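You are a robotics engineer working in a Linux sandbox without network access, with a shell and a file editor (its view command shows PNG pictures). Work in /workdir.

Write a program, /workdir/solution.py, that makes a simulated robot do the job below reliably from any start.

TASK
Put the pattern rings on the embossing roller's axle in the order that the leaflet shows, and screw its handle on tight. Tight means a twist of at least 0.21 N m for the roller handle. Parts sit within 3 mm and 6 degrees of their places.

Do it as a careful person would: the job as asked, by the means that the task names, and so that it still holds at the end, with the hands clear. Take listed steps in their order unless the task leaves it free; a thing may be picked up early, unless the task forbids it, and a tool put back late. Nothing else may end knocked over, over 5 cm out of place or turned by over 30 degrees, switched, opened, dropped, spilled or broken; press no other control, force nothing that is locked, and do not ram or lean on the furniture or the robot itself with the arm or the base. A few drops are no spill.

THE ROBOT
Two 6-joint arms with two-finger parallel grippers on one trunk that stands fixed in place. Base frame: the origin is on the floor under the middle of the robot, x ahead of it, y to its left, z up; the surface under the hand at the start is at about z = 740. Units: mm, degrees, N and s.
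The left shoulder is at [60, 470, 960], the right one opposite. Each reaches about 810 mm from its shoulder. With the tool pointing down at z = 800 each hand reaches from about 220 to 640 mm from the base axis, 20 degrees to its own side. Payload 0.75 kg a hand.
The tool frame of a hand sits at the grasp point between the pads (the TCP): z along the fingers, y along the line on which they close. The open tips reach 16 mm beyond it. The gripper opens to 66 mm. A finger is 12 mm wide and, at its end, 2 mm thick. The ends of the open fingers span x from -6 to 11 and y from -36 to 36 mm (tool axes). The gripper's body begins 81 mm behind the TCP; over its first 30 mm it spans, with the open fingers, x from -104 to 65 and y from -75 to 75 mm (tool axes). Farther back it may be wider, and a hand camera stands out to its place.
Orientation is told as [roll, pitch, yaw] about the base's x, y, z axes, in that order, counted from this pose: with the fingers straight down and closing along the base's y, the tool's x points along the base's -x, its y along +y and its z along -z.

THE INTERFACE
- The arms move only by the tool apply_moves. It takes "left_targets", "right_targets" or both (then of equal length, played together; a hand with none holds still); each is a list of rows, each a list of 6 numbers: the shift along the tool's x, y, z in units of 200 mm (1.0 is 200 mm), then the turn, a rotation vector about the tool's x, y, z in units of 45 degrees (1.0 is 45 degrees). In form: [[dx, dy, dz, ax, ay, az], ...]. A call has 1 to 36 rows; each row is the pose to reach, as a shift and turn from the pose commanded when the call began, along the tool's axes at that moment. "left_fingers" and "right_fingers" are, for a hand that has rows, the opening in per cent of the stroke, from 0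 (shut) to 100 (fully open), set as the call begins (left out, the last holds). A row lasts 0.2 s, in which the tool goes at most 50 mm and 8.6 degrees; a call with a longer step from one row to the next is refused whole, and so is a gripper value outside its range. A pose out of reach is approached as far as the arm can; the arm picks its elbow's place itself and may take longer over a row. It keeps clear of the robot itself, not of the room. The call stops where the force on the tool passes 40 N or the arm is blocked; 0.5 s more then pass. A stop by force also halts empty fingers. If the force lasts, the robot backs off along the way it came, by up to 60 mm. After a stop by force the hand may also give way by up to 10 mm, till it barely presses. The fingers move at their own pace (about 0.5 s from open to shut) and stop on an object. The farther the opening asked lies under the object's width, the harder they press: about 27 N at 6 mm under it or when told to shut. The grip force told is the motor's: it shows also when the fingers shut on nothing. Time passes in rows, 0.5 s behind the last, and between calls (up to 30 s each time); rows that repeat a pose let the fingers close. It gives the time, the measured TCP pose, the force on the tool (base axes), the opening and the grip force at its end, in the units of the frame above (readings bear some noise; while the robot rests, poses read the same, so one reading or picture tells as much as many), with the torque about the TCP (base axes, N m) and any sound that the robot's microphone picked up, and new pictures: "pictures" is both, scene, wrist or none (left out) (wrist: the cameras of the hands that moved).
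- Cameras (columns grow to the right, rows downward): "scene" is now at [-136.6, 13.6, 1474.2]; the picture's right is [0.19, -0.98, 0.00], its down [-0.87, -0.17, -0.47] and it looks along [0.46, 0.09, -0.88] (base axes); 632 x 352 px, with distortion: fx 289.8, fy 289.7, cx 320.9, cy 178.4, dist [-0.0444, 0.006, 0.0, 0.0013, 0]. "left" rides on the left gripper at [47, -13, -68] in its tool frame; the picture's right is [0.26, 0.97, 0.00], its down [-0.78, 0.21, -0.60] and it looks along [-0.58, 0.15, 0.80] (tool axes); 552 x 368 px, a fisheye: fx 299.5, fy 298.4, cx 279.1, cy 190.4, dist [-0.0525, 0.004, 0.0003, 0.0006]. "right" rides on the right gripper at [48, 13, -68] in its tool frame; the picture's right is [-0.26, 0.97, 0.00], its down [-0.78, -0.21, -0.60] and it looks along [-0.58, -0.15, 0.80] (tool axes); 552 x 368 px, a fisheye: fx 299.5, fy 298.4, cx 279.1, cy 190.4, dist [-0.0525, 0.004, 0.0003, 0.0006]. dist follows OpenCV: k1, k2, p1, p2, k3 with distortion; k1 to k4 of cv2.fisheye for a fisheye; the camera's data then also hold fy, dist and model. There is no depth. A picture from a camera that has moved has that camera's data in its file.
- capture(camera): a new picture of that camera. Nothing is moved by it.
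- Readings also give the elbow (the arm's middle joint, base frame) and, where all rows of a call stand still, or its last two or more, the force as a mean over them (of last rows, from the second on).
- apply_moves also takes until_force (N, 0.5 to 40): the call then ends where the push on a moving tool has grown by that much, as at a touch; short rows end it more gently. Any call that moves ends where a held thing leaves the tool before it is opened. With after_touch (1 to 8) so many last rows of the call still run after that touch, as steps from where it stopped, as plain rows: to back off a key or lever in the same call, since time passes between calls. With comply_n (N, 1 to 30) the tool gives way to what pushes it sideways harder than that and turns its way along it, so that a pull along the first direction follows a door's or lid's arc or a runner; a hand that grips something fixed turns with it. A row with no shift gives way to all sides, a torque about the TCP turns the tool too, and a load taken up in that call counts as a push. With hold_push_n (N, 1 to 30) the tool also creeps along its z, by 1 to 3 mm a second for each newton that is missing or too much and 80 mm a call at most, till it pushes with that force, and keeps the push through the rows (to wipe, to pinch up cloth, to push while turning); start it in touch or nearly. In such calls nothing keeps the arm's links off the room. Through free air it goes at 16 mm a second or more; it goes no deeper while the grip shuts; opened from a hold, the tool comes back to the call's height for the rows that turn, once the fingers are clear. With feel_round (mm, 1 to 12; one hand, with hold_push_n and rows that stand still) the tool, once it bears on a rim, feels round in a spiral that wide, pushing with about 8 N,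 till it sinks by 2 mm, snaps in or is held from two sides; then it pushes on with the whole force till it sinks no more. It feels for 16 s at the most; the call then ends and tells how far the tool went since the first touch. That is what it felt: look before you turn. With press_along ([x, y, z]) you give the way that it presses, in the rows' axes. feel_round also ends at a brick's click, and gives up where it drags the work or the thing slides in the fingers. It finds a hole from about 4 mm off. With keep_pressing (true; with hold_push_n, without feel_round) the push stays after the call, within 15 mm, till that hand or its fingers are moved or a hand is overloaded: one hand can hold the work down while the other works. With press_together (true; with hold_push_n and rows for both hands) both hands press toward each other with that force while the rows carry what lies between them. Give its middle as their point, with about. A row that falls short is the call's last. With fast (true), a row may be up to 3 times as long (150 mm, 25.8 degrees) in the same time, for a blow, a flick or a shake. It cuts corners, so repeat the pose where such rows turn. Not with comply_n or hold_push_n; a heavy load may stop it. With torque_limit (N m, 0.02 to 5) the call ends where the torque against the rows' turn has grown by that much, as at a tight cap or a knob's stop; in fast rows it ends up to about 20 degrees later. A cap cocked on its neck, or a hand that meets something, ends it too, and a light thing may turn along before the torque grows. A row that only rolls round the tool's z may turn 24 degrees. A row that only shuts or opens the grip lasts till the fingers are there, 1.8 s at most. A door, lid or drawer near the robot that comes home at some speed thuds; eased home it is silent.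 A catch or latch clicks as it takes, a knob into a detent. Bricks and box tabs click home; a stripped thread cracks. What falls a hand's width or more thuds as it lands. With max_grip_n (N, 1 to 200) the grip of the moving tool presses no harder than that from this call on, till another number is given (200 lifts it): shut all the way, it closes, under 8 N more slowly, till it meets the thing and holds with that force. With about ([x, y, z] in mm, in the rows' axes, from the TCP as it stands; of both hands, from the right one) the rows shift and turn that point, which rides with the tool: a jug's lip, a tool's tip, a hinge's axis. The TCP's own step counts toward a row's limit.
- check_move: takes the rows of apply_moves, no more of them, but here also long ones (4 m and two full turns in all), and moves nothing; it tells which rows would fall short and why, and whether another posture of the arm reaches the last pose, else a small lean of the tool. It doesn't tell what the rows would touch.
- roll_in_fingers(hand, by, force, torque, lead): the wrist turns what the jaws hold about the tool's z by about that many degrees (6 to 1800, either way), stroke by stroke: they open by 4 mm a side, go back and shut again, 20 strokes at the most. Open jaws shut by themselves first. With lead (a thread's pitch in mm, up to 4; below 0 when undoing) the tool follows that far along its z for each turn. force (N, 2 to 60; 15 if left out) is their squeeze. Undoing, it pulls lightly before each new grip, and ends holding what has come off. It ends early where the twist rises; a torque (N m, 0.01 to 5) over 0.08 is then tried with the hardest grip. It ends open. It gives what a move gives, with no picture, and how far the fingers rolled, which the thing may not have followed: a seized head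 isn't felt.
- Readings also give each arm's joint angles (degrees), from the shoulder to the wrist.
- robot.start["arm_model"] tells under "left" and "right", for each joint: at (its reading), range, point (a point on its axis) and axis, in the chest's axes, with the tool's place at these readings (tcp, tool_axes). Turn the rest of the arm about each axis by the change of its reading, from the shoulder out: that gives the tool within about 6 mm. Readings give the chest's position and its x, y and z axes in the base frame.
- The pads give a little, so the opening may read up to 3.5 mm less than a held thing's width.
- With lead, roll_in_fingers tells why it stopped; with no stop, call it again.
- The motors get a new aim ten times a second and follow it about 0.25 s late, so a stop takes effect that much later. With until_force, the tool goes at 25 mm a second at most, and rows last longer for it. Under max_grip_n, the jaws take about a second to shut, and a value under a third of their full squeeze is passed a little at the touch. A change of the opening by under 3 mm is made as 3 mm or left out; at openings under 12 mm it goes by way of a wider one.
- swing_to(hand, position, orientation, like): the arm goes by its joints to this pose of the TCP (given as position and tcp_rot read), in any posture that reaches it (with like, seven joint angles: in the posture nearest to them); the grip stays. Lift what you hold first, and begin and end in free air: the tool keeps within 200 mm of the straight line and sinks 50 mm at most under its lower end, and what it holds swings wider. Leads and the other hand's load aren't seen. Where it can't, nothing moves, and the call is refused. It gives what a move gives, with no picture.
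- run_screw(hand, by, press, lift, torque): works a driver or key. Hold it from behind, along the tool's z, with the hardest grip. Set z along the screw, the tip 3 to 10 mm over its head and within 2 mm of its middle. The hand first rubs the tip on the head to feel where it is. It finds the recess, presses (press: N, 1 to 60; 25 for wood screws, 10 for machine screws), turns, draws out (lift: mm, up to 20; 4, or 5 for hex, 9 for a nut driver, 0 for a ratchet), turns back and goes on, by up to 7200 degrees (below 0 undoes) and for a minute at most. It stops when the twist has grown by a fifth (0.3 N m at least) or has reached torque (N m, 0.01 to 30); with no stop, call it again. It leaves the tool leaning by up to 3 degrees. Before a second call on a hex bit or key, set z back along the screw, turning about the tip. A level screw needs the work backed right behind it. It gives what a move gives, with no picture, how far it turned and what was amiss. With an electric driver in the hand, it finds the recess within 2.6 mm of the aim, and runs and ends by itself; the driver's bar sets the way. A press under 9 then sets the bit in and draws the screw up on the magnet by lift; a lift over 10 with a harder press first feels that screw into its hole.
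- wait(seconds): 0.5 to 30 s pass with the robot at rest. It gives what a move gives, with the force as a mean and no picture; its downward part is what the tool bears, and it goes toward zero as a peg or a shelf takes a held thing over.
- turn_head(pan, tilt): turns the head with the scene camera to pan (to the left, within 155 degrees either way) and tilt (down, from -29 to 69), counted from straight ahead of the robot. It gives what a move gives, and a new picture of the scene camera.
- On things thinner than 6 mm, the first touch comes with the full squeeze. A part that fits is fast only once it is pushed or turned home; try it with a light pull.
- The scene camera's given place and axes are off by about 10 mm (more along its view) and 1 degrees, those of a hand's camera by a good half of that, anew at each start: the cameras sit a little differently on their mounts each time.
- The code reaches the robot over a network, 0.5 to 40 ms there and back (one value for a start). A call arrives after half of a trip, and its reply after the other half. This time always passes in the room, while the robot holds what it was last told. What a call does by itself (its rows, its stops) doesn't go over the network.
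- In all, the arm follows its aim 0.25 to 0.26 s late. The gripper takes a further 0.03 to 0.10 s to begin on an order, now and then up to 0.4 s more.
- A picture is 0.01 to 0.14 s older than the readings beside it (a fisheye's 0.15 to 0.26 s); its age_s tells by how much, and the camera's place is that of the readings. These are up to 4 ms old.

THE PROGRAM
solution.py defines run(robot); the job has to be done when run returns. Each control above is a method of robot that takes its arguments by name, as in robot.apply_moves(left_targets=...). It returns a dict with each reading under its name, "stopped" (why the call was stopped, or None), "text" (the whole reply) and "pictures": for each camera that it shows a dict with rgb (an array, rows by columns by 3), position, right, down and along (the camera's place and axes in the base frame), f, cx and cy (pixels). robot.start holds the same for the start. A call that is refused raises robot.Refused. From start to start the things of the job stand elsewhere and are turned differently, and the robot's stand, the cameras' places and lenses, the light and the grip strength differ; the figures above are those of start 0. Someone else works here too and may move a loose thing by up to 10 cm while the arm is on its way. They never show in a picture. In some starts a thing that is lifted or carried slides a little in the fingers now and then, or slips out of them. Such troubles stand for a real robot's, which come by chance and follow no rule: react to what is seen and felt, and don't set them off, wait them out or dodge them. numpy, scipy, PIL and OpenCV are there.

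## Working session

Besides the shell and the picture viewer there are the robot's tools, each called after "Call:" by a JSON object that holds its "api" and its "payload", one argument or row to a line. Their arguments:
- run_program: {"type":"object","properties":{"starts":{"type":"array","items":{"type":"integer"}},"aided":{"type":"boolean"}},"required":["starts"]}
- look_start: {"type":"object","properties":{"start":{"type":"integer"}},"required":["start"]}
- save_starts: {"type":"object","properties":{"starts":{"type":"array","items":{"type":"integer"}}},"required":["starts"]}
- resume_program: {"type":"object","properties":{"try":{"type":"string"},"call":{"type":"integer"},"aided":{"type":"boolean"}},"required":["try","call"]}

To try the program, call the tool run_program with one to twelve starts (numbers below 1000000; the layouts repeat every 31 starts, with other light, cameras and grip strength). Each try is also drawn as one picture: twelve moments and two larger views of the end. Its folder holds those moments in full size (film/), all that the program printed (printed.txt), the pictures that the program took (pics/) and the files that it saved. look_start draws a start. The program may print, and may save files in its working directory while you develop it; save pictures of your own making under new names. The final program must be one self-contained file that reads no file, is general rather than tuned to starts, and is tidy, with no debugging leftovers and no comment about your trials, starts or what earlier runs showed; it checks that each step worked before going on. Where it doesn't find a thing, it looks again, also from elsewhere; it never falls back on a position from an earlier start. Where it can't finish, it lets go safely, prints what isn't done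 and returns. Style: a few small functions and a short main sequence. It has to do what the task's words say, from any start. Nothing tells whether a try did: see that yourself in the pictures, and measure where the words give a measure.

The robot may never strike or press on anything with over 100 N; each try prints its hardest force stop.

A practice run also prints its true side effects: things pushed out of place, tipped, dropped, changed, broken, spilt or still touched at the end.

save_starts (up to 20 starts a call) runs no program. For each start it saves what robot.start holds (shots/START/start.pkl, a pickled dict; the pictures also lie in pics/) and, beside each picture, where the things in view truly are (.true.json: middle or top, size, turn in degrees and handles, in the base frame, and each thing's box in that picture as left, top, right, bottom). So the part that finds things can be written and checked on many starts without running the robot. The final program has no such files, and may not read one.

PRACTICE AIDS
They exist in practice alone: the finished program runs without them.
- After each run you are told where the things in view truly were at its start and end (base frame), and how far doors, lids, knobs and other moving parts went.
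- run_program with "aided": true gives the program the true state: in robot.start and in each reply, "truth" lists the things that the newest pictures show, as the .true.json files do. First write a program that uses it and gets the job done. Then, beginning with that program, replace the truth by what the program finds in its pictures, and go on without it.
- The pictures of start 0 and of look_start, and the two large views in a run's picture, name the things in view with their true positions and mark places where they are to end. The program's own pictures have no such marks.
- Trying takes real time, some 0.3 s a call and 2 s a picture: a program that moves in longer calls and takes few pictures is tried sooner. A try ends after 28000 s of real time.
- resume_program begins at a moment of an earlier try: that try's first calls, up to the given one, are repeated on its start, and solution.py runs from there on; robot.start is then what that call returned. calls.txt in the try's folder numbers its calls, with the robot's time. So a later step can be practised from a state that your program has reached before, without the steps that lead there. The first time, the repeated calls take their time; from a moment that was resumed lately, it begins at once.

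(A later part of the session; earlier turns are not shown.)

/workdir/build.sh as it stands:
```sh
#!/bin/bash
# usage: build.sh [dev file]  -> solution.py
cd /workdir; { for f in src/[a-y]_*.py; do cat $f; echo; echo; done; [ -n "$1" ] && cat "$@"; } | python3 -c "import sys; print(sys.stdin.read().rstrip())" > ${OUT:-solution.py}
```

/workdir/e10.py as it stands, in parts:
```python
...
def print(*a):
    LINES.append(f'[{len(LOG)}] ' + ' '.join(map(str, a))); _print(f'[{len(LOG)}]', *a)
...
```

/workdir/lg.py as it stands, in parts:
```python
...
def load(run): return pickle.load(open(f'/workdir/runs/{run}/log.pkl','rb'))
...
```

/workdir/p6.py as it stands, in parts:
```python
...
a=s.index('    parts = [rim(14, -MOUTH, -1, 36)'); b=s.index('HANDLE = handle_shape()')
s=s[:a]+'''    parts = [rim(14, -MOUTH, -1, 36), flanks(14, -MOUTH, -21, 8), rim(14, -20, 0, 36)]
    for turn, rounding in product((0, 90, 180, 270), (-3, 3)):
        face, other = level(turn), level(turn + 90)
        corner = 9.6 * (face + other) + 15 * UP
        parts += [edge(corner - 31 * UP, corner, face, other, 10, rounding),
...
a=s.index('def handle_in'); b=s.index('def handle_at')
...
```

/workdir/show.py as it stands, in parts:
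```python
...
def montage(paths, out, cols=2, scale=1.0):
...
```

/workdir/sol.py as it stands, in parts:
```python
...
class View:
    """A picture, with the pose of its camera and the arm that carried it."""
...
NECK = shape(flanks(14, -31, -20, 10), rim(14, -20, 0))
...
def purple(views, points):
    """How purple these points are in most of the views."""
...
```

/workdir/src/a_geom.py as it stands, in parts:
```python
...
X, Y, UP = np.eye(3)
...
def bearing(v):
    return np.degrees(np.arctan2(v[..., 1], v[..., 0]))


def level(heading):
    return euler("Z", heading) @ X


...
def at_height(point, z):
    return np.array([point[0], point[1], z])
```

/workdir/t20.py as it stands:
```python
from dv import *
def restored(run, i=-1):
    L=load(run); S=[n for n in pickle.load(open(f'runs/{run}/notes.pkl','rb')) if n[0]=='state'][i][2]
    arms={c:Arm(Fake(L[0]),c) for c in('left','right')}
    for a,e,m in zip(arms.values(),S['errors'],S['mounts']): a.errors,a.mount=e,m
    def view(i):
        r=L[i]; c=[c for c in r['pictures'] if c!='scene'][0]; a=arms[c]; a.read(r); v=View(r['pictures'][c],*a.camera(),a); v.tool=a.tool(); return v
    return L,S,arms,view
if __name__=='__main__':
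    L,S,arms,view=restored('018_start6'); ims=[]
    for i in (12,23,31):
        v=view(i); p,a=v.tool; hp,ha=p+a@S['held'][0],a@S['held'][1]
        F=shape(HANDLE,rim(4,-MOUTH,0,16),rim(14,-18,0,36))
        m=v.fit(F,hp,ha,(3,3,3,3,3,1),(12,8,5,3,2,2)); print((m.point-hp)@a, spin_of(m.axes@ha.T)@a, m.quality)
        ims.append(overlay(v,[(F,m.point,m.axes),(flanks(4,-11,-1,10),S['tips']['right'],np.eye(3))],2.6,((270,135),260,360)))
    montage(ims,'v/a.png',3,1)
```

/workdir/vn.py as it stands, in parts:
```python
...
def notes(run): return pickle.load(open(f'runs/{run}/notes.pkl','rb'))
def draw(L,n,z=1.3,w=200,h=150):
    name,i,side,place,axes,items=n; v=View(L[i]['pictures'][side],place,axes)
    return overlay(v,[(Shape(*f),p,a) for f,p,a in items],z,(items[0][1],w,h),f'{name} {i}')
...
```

```bash
cd /workdir; cat src/h_rings.py src/i_handle.py src/y_main.py; cat spy.py e10.py e11.py e20.py; cat ed.py mkstate.py
```

```text
# ---------------------------------------------------------------- picking up and setting down

def find_again(bench, part, view):
    """Bring a part's pose up to date. Tells whether the view shows it."""
    if part.kind == "handle":
        handle = handle_in([view], grid(at_height(part.point, LYING), (130, 130, 0), 3.5), part.axes[:, 2])
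        poses = [handle[:2]] if handle else []
    else:
        top = ring_near(view, part.kind, part.point, 12)
        tops = [top] if top is not None else [top for kind, top in rings_in(view) if kind == part.kind]
        tops = [view.ray_to(top, part.point[2]) for top in tops]
        poses = [(top, part.axes) for top in tops if bench.gaps(top[None], part)[0] > 10]
    if poses:
        part.point, part.axes = poses[0]
    return bool(poses)


def lower(arm, point, axes, within=2.5):
    """Go down a short way where something may be in the way."""
    arm.move(point, axes, step=8, within=within, tries=3)
    if arm.tool()[0][2] > point[2] + 3:
        raise Trouble("the hand met something on its way down")


def pick_up(bench, grip):
    """Look at the part from above, take it and lift it a little. Gives None if it has moved since it was last seen."""
    arm, part, (point, axes) = bench.use(grip.arm), grip.part, (grip.part.point, grip.part.axes)
    travel(arm, grip.point + 45 * UP, grip.axes, **arm.fingers(grip.gap))
    if not find_again(bench, part, arm.look()):
        raise Trouble(f"the {part.kind} part is not where it was")
    turn = spin_of(part.axes @ axes.T) * UP
    if norm(part.point - point) > 6 or norm(turn) > 6:
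        return None
    point, axes = at_height(part.point + spin(turn) @ (grip.point - point), grip.point[2]), spin(turn) @ grip.axes
    arm.move(point + (part.point[2] - TABLE + 8) * UP, axes, within=2)
    lower(arm, point, axes, 1.5)
    arm.grip(0)
    bench.held = grip = grip._replace(point=arm.tool()[0], axes=arm.tool()[1])
    check_hold(grip)
    arm.move(grip.point + 45 * UP)
    return grip


def set_down(bench, grip):
    """Put the held part on a free spot from which it can go to the axle."""
    arm, part, ways = grip.arm, grip.part, []
    for rank, spot in enumerate(bench.free_spots(part)):
        spot, turns = at_height(spot, part.point[2]), np.arange(-90, 91, 15)
        swings = euler("Z", bearing(spot - arm.shoulder) + turns + 90 - bearing(grip.axes[:, 1]))
        backward = swings @ part.axes[:, 2] @ unit(bench.nearest.shoulder - spot) > 0.8
        ways += roomy(bench, grip._replace(point=spot + swings @ (grip.point - part.point), axes=swings @ grip.axes,
                                           cost=rank / 2 + abs(turns) / 150 + 4 * backward))
    there = easiest(ways)
    if there is None:
        raise Trouble(f"there is no room to put the {part.kind} part down")
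    travel(arm, there.point + 20 * UP, there.axes)
    arm.move(there.point + 0.5 * UP, step=8, within=2, tries=2)
    arm.grip(grip.gap)
    swing = there.axes @ grip.axes.T
    part.point, part.axes, bench.held = there.point + swing @ (part.point - grip.point), swing @ part.axes, None
    arm.move(there.point + 45 * UP)


def draw_out(bench, parts):
    """Draw one of these parts along the table with the fingertips, if there is a way."""
    touch, way = next(chain(*(drags(bench, part) for part in parts)), (None, None))
    if touch is None:
        return
    arm, part, offset = bench.use(touch.arm), touch.part, touch.point - touch.part.point
    travel(arm, touch.point + 30 * UP, touch.axes, **arm.fingers(0))
    find_again(bench, part, arm.look())
    start = part.point + offset
    if norm(start - touch.point) < 8:
        arm.move(start + 5 * UP, touch.axes, within=1.5)
        for point in (start - 8 * UP, start + way - 8 * UP, start + way + 30 * UP):
            arm.move(point, touch.axes, step=8)
        part.point = part.point + way
        find_again(bench, part, arm.look())


def make_room(bench, attempt):
    """Draw out the parts that lie behind the holder, while the axle is still bare."""
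    for part in bench.parts * 3:
        if hemmed_in(bench, part):
            draw_out(bench, [part])


def fetch(bench, kind):
    """Take a part so that it can go to the axle, after moving it to a better place if need be."""
    parts = [part for part in bench.parts if part.kind == kind]
    if not parts:
        raise Trouble(f"no {kind} part shows on the table")
    for _ in range(6):
        grip = easiest(grip for part in parts for grip in grips_on(bench, part))
        if grip is None:
            draw_out(bench, parts)
            continue
        if grip.direct:
            bench.tip(grip.arm)
        grip = pick_up(bench, grip)
        if grip and grip.direct:
            return grip
        if grip:
            set_down(bench, grip)
    raise Trouble(f"the {kind} part cannot be brought to the axle")


# ---------------------------------------------------------------- the rings

def dab(grip, point, axes, step):
    """Dab the held part down on the axle's tip, a little aside each time, till the tip slips in. Tells where it did."""
    arm, across = grip.arm, euler("Z", bearing(axes[:, 2]))
    for aside in sorted(grid(np.zeros(3), (5, 3, 0), step), key=lambda aside: norm(aside * (1, 1.7, 0)))[:17]:
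        over = point + across @ aside
        arm.move(over + 4 * UP, axes, within=step / 2, tries=5)
        arm.move(over - 9 * UP, axes, step=2 * step)
        check_hold(grip)
        if arm.tool()[0][2] < over[2] - 4.5:
            return over
        arm.move(arm.tool()[0] + 4 * UP)
    raise Trouble(f"the {grip.part.kind} part does not go over the axle's tip")


def thread(bench, grip):
    """Slide the held ring down the axle and let go of it just over the stack."""
    arm, kind, tip = grip.arm, grip.part.kind, bench.tip(grip.arm)
    lean, height = 5 * round(np.degrees(np.arccos(-grip.axes[2, 2])) / 5), RINGS[kind][1]
    heading = threading_way(bench, arm, lean)
    axes = euler("Z", heading + 90 - bearing(grip.axes[:, 1])) @ grip.axes
    top = (grip.part.point - grip.point) @ grip.axes
    travel(arm, tip + (height + 36) * UP - axes @ top, axes)
    view, (point, axes) = arm.look(), arm.tool()
    check_hold(grip)
    ring = ring_at(view, kind, point + axes @ top, euler("Z", heading), (10, 2, 8))
    if ring is None:
        raise Trouble(f"the {kind} ring sits badly in the fingers")
    top = (ring.point - point) @ axes
    axes = spin(np.degrees(np.cross(ring.axes[:, 2], UP))) @ axes
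    seen = axle_in([view], tip, bare_axle(bench.stacked))
    over = dab(grip, (tip if seen is None else seen) + height * UP - axes @ top, axes, 2.5)
    deepest = min(TIP - bench.stacked - 1.5, 120)
    for depth in [*np.arange(20, deepest - 4, 20), deepest]:
        lower(arm, over - depth * UP, axes)
    arm.grip(min(grip.gap + 4, 66))
    bench.held = None
    bench.parts.remove(grip.part)
    arm.move(over - (deepest - 8) * UP - 45 * level(heading), axes)


def on_stack(bench, arm, kind, views):
    """Whether one of the views shows a ring of this colour lying flat on the stack."""
    top = at_height(bench.tip(arm), bench.stacked + RINGS[kind][1])
    for view in views:
        ring = ring_at(view, kind, top, np.eye(3), (0.5, 0.5, 25))
        if ring and abs(ring.point[2] - top[2]) < 3.5 and ring_colour(view, ring.point, RINGS[kind][0]) == kind:
            return True
    return False


def add_ring(bench, attempt):
    kind, arm = ORDER[len(bench.stack)], bench.nearest
    if not (attempt and on_stack(bench, arm, kind, bench.stack_views(arm))):
        grip = fetch(bench, kind)
        thread(bench, grip)
        if not on_stack(bench, grip.arm, kind, chain([grip.arm.look()], bench.stack_views(grip.arm))):
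            raise Trouble(f"the {kind} ring does not lie on the stack")
    bench.stack.append(kind)
# ---------------------------------------------------------------- the handle

# The arms cannot reach over the axle from above, so a level hand turns the handle, a quarter turn at a time.
STROKE, TIGHT = 45, 0.3
# The mouth of the handle's thread and the way to its other end, in the tool's frame.
Hold = namedtuple("Hold", "mouth along")
MIDDLE = Hold(np.array([MOUTH, 0, 2]), -X)


def upright(arm, hold, tip, turn, height):
    """The tool's pose that stands the handle over the axle's tip, with its mouth at this height above it."""
    axes = leaning(bearing(tip - arm.shoulder) + turn, 90)
    axes = spin(np.degrees(np.cross(axes @ hold.along, UP))) @ axes
    return tip + height * UP - axes @ hold.mouth, axes


def turn_hand(bench, arm, lean):
    """Swing the hand from pointing down (lean 0) to level (90) or back, in the air in front of the axle."""
    heading = bearing(bench.axle - arm.shoulder)
    down, flat = ((at_height(bench.axle - back * level(heading), HIGH + 40), leaning(heading, angle))
                  for back, angle in ((150, 0), (90, 90)))
    travel(arm, *(down if lean else flat))
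    arm.bend_over(*(flat if lean else down))


def hold_in(view, arm, point, axes):
    """How the handle sits in the hand, given its likely pose in the tool's frame."""
    here, tool = arm.tool()
    handle = handle_at(view, here + tool @ point, tool @ axes)
    if handle is None:
        raise Trouble("the handle does not show between the fingers")
    return Hold((handle.point - MOUTH * handle.axes[:, 2] - here) @ tool, handle.axes[:, 2] @ tool)


def put_on(bench, grip):
    """Stand the handle over the axle's tip, slip it on and start its thread."""
    arm, tip = grip.arm, bench.tip(grip.arm)
    likely = (grip.part.point - grip.point) @ grip.axes, grip.axes.T @ grip.part.axes
    turn_hand(bench, arm, 90)
    hold, views = hold_in(arm.look(), arm, *likely), []
    arm.move(*upright(arm, hold, tip, 0, 25))
    for turn in (STROKE, -STROKE, 0):
        arm.move(*upright(arm, hold, tip, turn, 7), within=2.5, tries=3)
        views.append(arm.look())
    seen, hold = axle_in(views, tip, flanks(3.7, -6, -1.5, 10)), hold_in(views[-1], arm, *likely)
    tip = tip if seen is None else seen
    dab(grip, *upright(arm, hold, tip, 0, 0), 1.5)
    bench.held, bench.mounted, bench.tips[arm] = None, True, tip
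    bench.parts.remove(grip.part)
    arm.move(*upright(arm, hold, tip, -STROKE, -11))


def screw_down(bench, arm):
    """Turn the handle clockwise, pressing lightly, till the twist is well over what is asked."""
    tip = bench.tips.get(arm, bench.axle)
    for _ in range(32):
        arm.grip(56)
        arm.move(*upright(arm, MIDDLE, tip, STROKE, -9), within=2, tries=3)
        arm.grip(0)
        if not 21 < arm.width < 38:
            raise Trouble("the handle is not between the fingers")
        stopped = arm.follow(arm.line(*upright(arm, MIDDLE, tip, -STROKE, -12), 5), torque_limit=TIGHT)
        if stopped:
            arm.grip(56)
            if "torque" not in stopped or not seated(arm.look(), at_height(tip, bench.stacked)):
                raise Trouble(f"the handle is not yet down on the rings: {stopped}")
            return
    raise Trouble("the handle turns without getting tight")


def add_handle(bench, attempt):
    if bench.mounted:
        arm = bench.use(bench.nearest)
        turn_hand(bench, arm, 90)
        arm.move(*upright(arm, MIDDLE, bench.axle, 0, 50))
        arm.move(*upright(arm, MIDDLE, bench.axle, 0, -9))
    else:
        grip = fetch(bench, "handle")
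        arm = grip.arm
        put_on(bench, grip)
    screw_down(bench, arm)
# ---------------------------------------------------------------- the job

def clear_hands(bench):
    """Put down what is held and bring both hands back to their resting poses."""
    for arm in bench.arms:
        grip = bench.held if bench.held and bench.held.arm is arm and holds(bench.held) else None
        if grip is None and arm.width > 10:
            arm.grip(arm.width + 14)
        arm.move(at_height(arm.tool()[0], HIGH + 40))
        if arm.bent < 0:
            turn_hand(bench, arm, 0)
        if grip:
            set_down(bench, grip)
    bench.held = None
    for arm in bench.arms:
        park(arm)
        arm.anchor()


def persist(bench, step):
    """Try a step until it works. After a mishap, the hands are cleared and the table is looked over again."""
    for attempt in range(8):
        try:
            if attempt:
                clear_hands(bench)
                if step is not Bench.survey:
                    bench.search(attempt)
            return step(bench, attempt)
        except (Trouble, bench.robot.Refused) as trouble:
            print(f"Trying again: {trouble}")
    raise Trouble("too many attempts failed")


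def run(robot):
    bench = Bench(robot)
    try:
        for step in [Bench.survey, make_room, *[add_ring] * len(ORDER), add_handle]:
            persist(bench, step)
        print("The rings are on the axle and the handle is tight.")
    except Trouble as trouble:
        print(f"Not done, as {trouble}: {len(ORDER) - len(bench.stack)} rings are not on, and the handle is not tight.")
    try:
        clear_hands(bench)
    except (Trouble, robot.Refused) as trouble:
        print(f"The hands are not back at rest: {trouble}")
import pickle, time, traceback
np.set_printoptions(precision=2, suppress=True, linewidth=200, legacy='1.25')
LOG = []
NOTES = []
class Spy:
    def __init__(s, robot):
        s.robot, s.start, s.Refused = robot, robot.start, robot.Refused
        LOG.append(robot.start)
    def __getattr__(s, name):
        def call(**kw):
            r = getattr(s.robot, name)(**kw)
            r = dict(r); r['call'] = (name, kw); LOG.append(r)
            return r
        return call
def dump():
    pickle.dump(LOG, open('log.pkl', 'wb')); pickle.dump(NOTES, open('notes.pkl', 'wb'))
def spied(f):
    def run(robot):
        try: f(Spy(robot))
        except Exception: print(traceback.format_exc()[-900:])
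        dump()
    return run
LINES = []; NOTES.append(('lines', LINES))
def traced(name, show):
    f = globals()[name]
    def g(*a, **k):
        n = len(LOG); r = f(*a, **k)
        s = show(r, *a, **k)
        if s: LINES.append(f'[{n}-{len(LOG)}] {name} {s}')
        return r
    globals()[name] = g
def keep(view, name, items):
    NOTES.append((name, [i for i, r in enumerate(LOG) if any(p is view.picture for p in (r.get('pictures') or {}).values())][0], view.arm.side, view.place, view.axes, [(tuple(f), p, a) for f, p, a in items]))
def s_ring(r, view, kind, top, axes, half):
    if r: keep(view, 'ring', [(ring_shape(kind), r.point, r.axes)])
    return (kind, r and ((r.point - top) @ axes, r.axes[:2, 2] * 57, round(r.quality, 2), ring_colour(view, r.point, RINGS[kind][0])))
traced('ring_at', s_ring)
def s_axle(r, views, near, form):
    for v in views: keep(v, 'axle', [(form, near if r is None else r, np.eye(3))])
    return (len(views), None if r is None else (r - near)[:2])
traced('axle_in', s_axle)
traced('pick_up', lambda r, b, g: (g.part.kind, g.arm.side, g.direct, round(g.cost, 1), 'lean', round(np.degrees(np.arccos(-g.axes[2, 2]))), 'shift', r and (r.point - g.point)[:2], 'w', g.arm.width))
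traced('set_down', lambda r, b, g: (g.part.kind, g.part.point))
traced('on_stack', lambda r, *a: str(r))
def state(b):
    NOTES.append(('state', len(LOG) - 1, dict(errors=[a.errors for a in b.arms], mounts=[a.mount for a in b.arms], command=[a.command for a in b.arms], parts=[(p.kind, p.point, p.axes) for p in b.parts], axle=b.axle, leaflet=b.leaflet, tips={a.side: t for a, t in b.tips.items()}, stack=list(b.stack))))
_print = print
def print(*a):
    LINES.append(f'[{len(LOG)}] ' + ' '.join(map(str, a))); _print(f'[{len(LOG)}]', *a)
def s_handle(r, view, point, axes):
    if r: keep(view, 'handle', [(FERRULE, r.point, r.axes)])
    return r and ((r.point - point) @ axes, spin_of(axes.T @ r.axes), round(r.quality, 2))
traced('handle_at', s_handle)
traced('dab', lambda r, g, p, a, s: (g.part.kind, (r - p) @ euler('Z', bearing(a[:, 2])), round((g.arm.tool()[0] - r)[2], 1)))
BENCH = []
def s_seated(r, view, seat):
    places = grid(seat + MOUTH * UP, (2.5, 2.5, 8), 0.8)
    near = places[view.scores(NECK, places, step=0.6).argmax()]
    m = view.fit(NECK, near, np.eye(3), (1, 1, 3, 0.3, 0.3, 0.01), (4, 3, 2, 2)); keep(view, 'handle', [(NECK, m.point, m.axes)])
    return (r, m.point - seat - MOUTH * UP, round(m.quality, 2))
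traced('seated', s_seated)
traced('draw_out', lambda r, b, parts: (parts[0].kind, parts[0].point))
_persist = persist
def persist(b, step):
    if not BENCH: BENCH.append(b)
    _persist(b, step); state(b)
run = spied(run)
def near(arm, p):
    t = min([t for t in arm.reply['truth'] if 'ring' in t['name'] or 'handle' in t['name']], key=lambda t: norm(t['centre'] - p)); return np.array(t['centre'])
@spied
def run(robot):
    b = restore(robot); BENCH.append(b)
    part = min(b.parts, key=lambda p: norm(p.point[:2] - (414, 147))); arm = b.use(b.arms[0]); sign = 1
    for roll, gap, press, lean in ((0, 0, 10, 22), (0, 0, 10, 22), (0, 0, 20, 22), (0, 5, 10, 22), (30, 0, 10, 22), (90, 0, 10, 22), (0, 0, 10, 5), (0, 0, 4, 22)):
        h = bearing(part.point - arm.shoulder); axes = leaning(h, lean) @ euler('Z', roll); way = sign * 30 * level(h + 90); sign = -sign
        def pt(): return part.point - 14 * level(h) - axes @ POINTER + abs(axes[2]) @ (5, 2 + gap / 2, 0) * UP
        travel(arm, pt() + 30 * UP, axes, **arm.fingers(gap)); ok = find_again(b, part, arm.look()); before = near(arm, part.point); point = pt()
        arm.move(point + 5 * UP, axes, within=1.5); arm.move(point - press * UP, axes, step=8); z = arm.tool()[0] - point
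        arm.move(point - press * UP + way, axes, step=5); z2 = arm.tool()[0] - point - way
        arm.move(point + 30 * UP + way, axes); find_again(b, part, arm.look())
        print(roll, gap, press, lean, ok, 'moved', near(arm, part.point) - before, way.round(), z.round(1), z2.round(1))
def sub(f,a,b):
    f='/workdir/'+f; t=open(f).read(); assert t.count(a)==1,(f,a,t.count(a)); open(f,'w').write(t.replace(a,b))
import pickle,sys,base64,zlib
run=sys.argv[1]; N=[n for n in pickle.load(open(f'runs/{run}/notes.pkl','rb')) if n[0]=='state']; L=pickle.load(open(f'runs/{run}/log.pkl','rb'))
n=N[int(sys.argv[2]) if len(sys.argv)>2 else -1]; print('log index',n[1],list(n[2]))
start={k:v for k,v in L[0].items() if k in('arm_model','chest position')}
open('st.py','w').write(f'''import base64
STATE, START = pickle.loads(base64.b64decode({base64.b64encode(pickle.dumps((n[2],start)))!r}))
def restore(robot):
    robot.start = {{**START, **robot.start}}; LOG[0] = robot.start
    b = Bench(robot)
    for a, e, m, c in zip(b.arms, STATE['errors'], STATE['mounts'], STATE['command']): a.errors, a.mount, a.command = e, m, c
    b.parts = [Thing(*p) for p in STATE['parts']]; b.axle, b.leaflet, b.stack = STATE['axle'], STATE['leaflet'], STATE['stack']
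    b.tips = {{a: STATE['tips'][a.side] for a in b.arms if a.side in STATE['tips']}}
    return b
''')
```

```bash
cd /workdir; cat t36.py vn.py ln.py; for r in runs/02[6-8]*; do echo $r; python3 ln.py $(basename $r) seated 2>/dev/null | head -5; done
```

```text
from t23 import *
L,S,arms,view,b=bench_of('028_start54',0); v=view(293); p,a=v.tool; kind='grey'; top=at_height(p+a@NAIL,749)
places=grid(top,(14,14,0),1.); sc=v.scores(ring_shape(kind,32),places,step=1.); print(sc.max(),places[sc.argmax()]-top)
ring=v.fit(ring_shape(kind),places[sc.argmax()],np.eye(3),(20,20,20,1.5,1.5,.01)); size=norm(v.ray_to(ring.point,749)-v.place)/norm(ring.point-v.place)
body=np.median(colours_round(v,ring.point,28*np.array([.55,.7,.8])),0); white=np.percentile(colours_round(v,ring.point,28*np.array([1.5,1.9])),70,axis=0); r,g,bl=np.log((body+10)/(white+10))
print(ring.quality,size,ring_colour(v,ring.point,28),has_hole(v,ring.point),r-g,bl-g,(r+g+bl)/3)
for run,i in (('028_start58',439),('028_start61',468),('028_start58',494),('028_start61',523)):
    L,S,arms,view,b=bench_of(run,-1); v=view(i); p,a=v.tool; seat=at_height(S['tips']['right'],930); print(run,i,[(t['centre'],t['yaw']) for t in L[i]['truth'] if 'handle' in t['name']])
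    for F in (NECK,HANDLE):
        zs=np.arange(-8,9,1.); ax=euler('Z',bearing(a[:,2])); out=[]
        for z in zs: out.append(v.scores(F,grid(seat+(MOUTH+z)*UP,(3,3,0),.75),ax,.6).max())
        print((np.array(out)*100).astype(int))
from dv import *
def notes(run): return pickle.load(open(f'runs/{run}/notes.pkl','rb'))
def draw(L,n,z=1.3,w=200,h=150):
    name,i,side,place,axes,items=n; v=View(L[i]['pictures'][side],place,axes)
    return overlay(v,[(Shape(*f),p,a) for f,p,a in items],z,(items[0][1],w,h),f'{name} {i}')
if __name__=='__main__':
    run=sys.argv[1]; L=load(run); N=[n for n in notes(run) if n[0] in sys.argv[2].split(',')]
    if len(sys.argv)>3: N=[n for n in N if int(sys.argv[3])<=n[1]<=int(sys.argv[4])]
    montage([draw(L,n) for n in N[:12]],'v/a.png',4,1)
import pickle,sys,re
for run in sys.argv[1].split(','):
    N=pickle.load(open(f'runs/{run}/notes.pkl','rb'))
    for l in N[0][1]:
        if len(sys.argv)<3 or re.search(sys.argv[2],l): print(re.sub(r'array|\s{2,}',' ',l))
runs/026_start24
runs/027_start31
[440-440] seated (True,  ([-0.22, -0.23, 0.67]), 0.89)
runs/027_start33
runs/027_start43
[460-460] seated (True,  ([0.04, 0.69, 0.86]), 0.82)
runs/027_start45
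[732-732] seated (True,  ([ 3.12, -0.03, 0.11]), 0.86)
runs/027_start55
runs/027_start58
runs/028_start33
runs/028_start54
runs/028_start58
[440-440] seated (False,  ([-0.57, -0.06, 3.4 ]), 0.57)
[495-495] seated (True,  ([-0.53, -0.48, -0.34]), 0.74)
runs/028_start61
[469-469] seated (False,  ([-0.22, -0.53, 3.4 ]), 0.53)
[524-524] seated (True,  ([-1.49, 2.1 , -1.27]), 0.79)
```

```bash
cd /workdir; cat t23.py; cat > t37.py <<'E'
from vn import *
ims=[]
for run in ('027_start31','027_start43','027_start45','028_start58','028_start61'):
    L=load(run); N=[n for n in notes(run) if n[0]=='handle' and len(n[5][0][0][0])==len(NECK.point)]
    for n in N: ims.append(draw(L,n,1.0,276,184))
montage(ims,'v/a.png',3,1)
E
OUT=sol.py ./build.sh; python3 t37.py
```

```text
from t20 import *
def bench_of(run,i=0):
    L,S,arms,view=restored(run,i); b=Bench(Fake(L[0])); b.arms=list(arms.values()); b.axle,b.leaflet=S['axle'],S['leaflet']; b.parts=[Thing(*p) for p in S['parts']]
    return L,S,arms,view,b
if __name__=='__main__':
    for run,side,n,calls in (('024_start24','right',6,(268,269,271,322,329)),('024_start12','left',10,(331,430,437))):
        L,S,arms,view,b=bench_of(run); b.stack=ORDER[:n]; b.parts=[]; a=arms[side]
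        for i in calls:
            a.read(L[i]); C,R=balls_of(a,a.joints,a.width); P=b.posts(None); p,ax=a.tool()
            g=np.hypot((norm(C[:,None,:2]-P[:,:2])-P[:,2]).clip(0),(C[:,2:]-P[:,3]).clip(0))-R[:,None]
            o=np.argsort(g.ravel())[:3]
            print(run,i,p-b.axle,round(bearing(ax[:,2])),round(np.degrees(np.arccos(-ax[2,2]))),a.width,[(((C[k//len(P)]-p)@ax).round().tolist(),k%len(P),g.ravel()[k].round(1)) for k in o])
    L,S,arms,view,b=bench_of('024_start24'); ims=[]
    def box(h,top):
        parts=[]
        for f,o in zip(level(np.arange(4)*90),level(np.arange(4)*90+90)):
            c=h*(f+o); parts+=[edge(c,c+top*UP,f,o,10),edge(c+top*UP,c+top*UP-2*h*o,f,UP,10),edge(c,c-2*h*o,f,f,10)]
        return shape(*parts)
    for i in [i for i,r,c,p in wrist(L) if i in(268,) or 95<i<125][:3]+[268]:
        v=view(i); ims.append(overlay(v,[(box(30,46),at_height(b.axle,TABLE),np.eye(3))],1.4,None,str(i)))
    montage(ims,'v/a.png',2,1)
```

View /workdir/v/a.png

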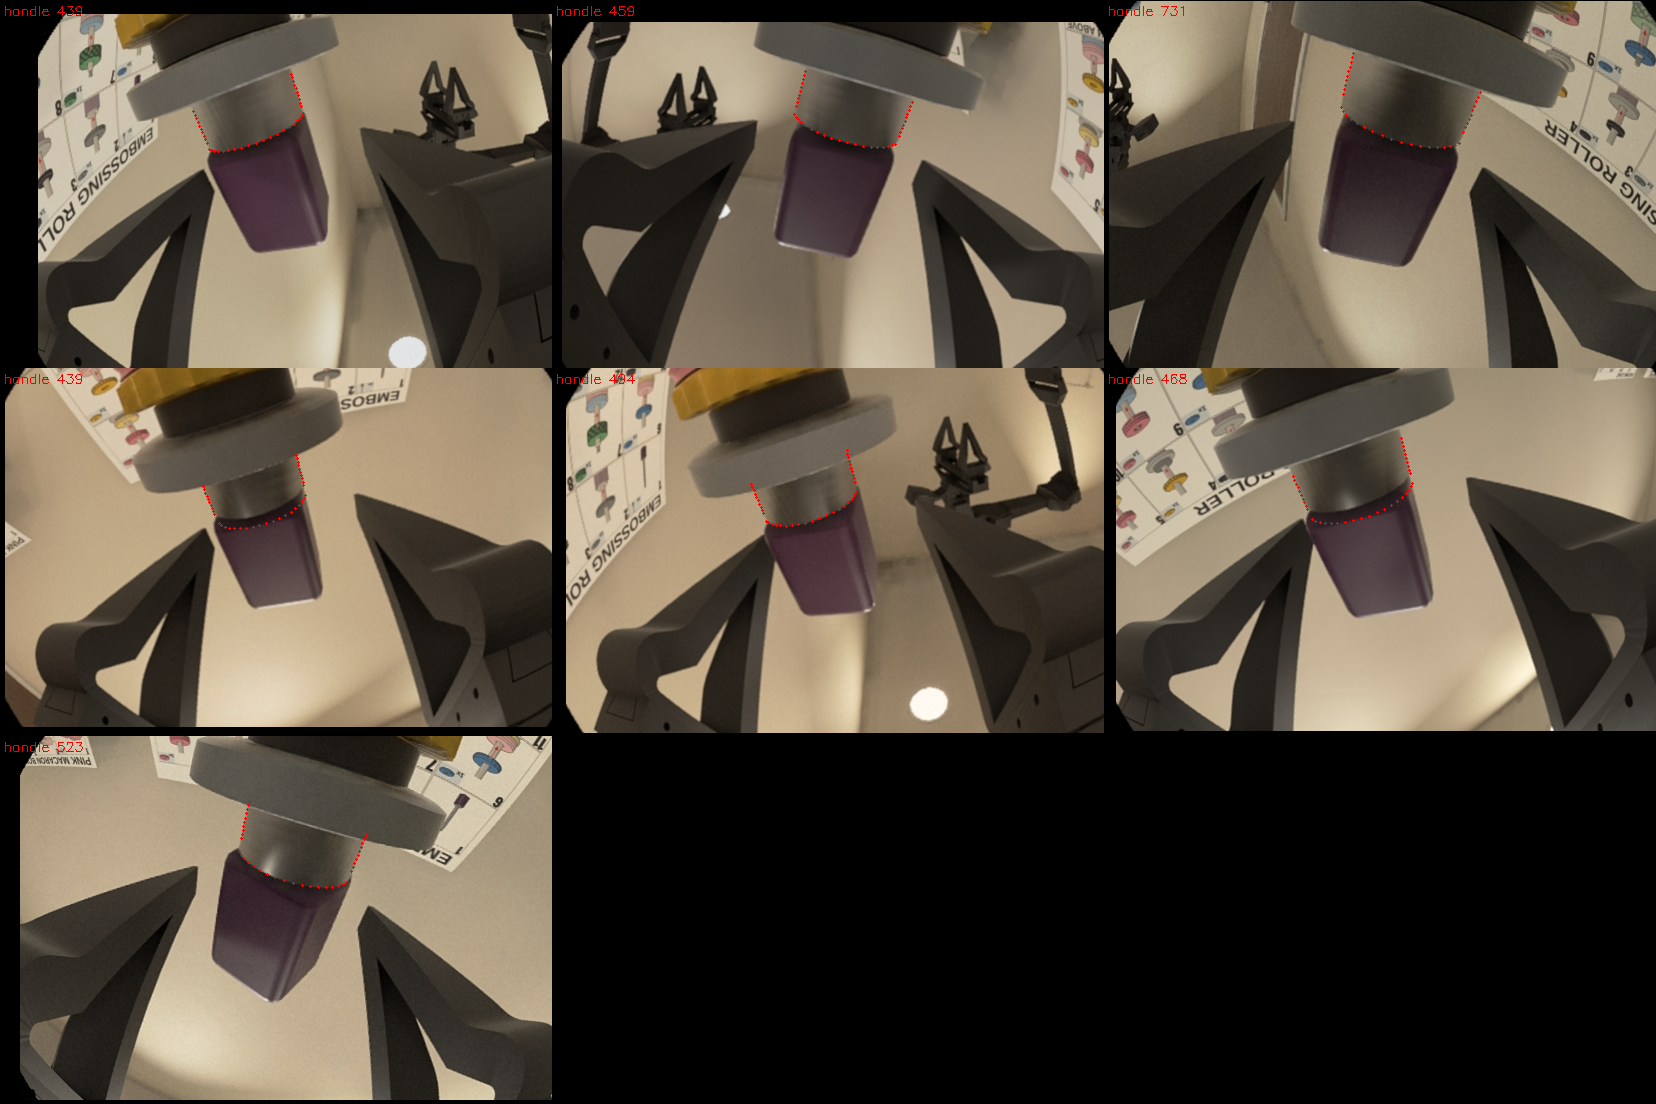

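```bash
cd /workdir; cat > t38.py <<'E'
from vn import *
for run in ('027_start31','027_start43','027_start45','028_start58','028_start61'):
    L=load(run); NN=notes(run); N=[n for n in NN if n[0]=='handle' and len(n[5][0][0][0])==len(NECK.point)]
    S=[n for n in NN if n[0]=='state'][-1][2]
    for name,i,side,place,axes,items in N:
        v=View(L[i]['pictures'][side],place,axes); tip=S['tips'].get(side,S['axle']); seat=at_height(tip,930)
        hs=np.arange(8,30,1.); out=level(bearing(v.place-seat)+np.arange(-30,31,10))*14
        p=np.array([purple([v],seat+out+h*UP).mean() for h in hs])
        print(run,i,(p*100).astype(int), hs[np.argmax(p>p.max()/3)])
E
python3 t38.py
```

```text
027_start31 439 [ 0  0  0  0  0  0  0  0  0 11 18 20 20 20 20 20 20 20 20 20 20 20] 17.0
027_start43 459 [ 0  0  0  0  0  0  0  0  0  3 11 18 20 20 20 19 19 19 19 19 18 17] 18.0
027_start45 731 [ 0  0  0  0  0  0  0  5 13 17 20 20 19 19 18 17 16 16 16 14 13 13] 16.0
028_start58 439 [ 0  0  0  0  0  0  0  0  0 14 18 19 19 19 18 17 16 15 15 15 14 13] 17.0
028_start58 494 [ 0  0  0  0  0  0  0  0  8 18 19 20 20 20 20 20 20 19 19 19 19 19] 16.0
028_start61 468 [ 0  0  0  0  0  0  0  0  0 12 17 19 15 14 13 13 13 12 12 11 11 11] 17.0
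028_start61 523 [ 0  0  0  0  0  0  0  1 12 17 19 19 20 20 20 19 19 19 19 19 19 18] 16.0
```

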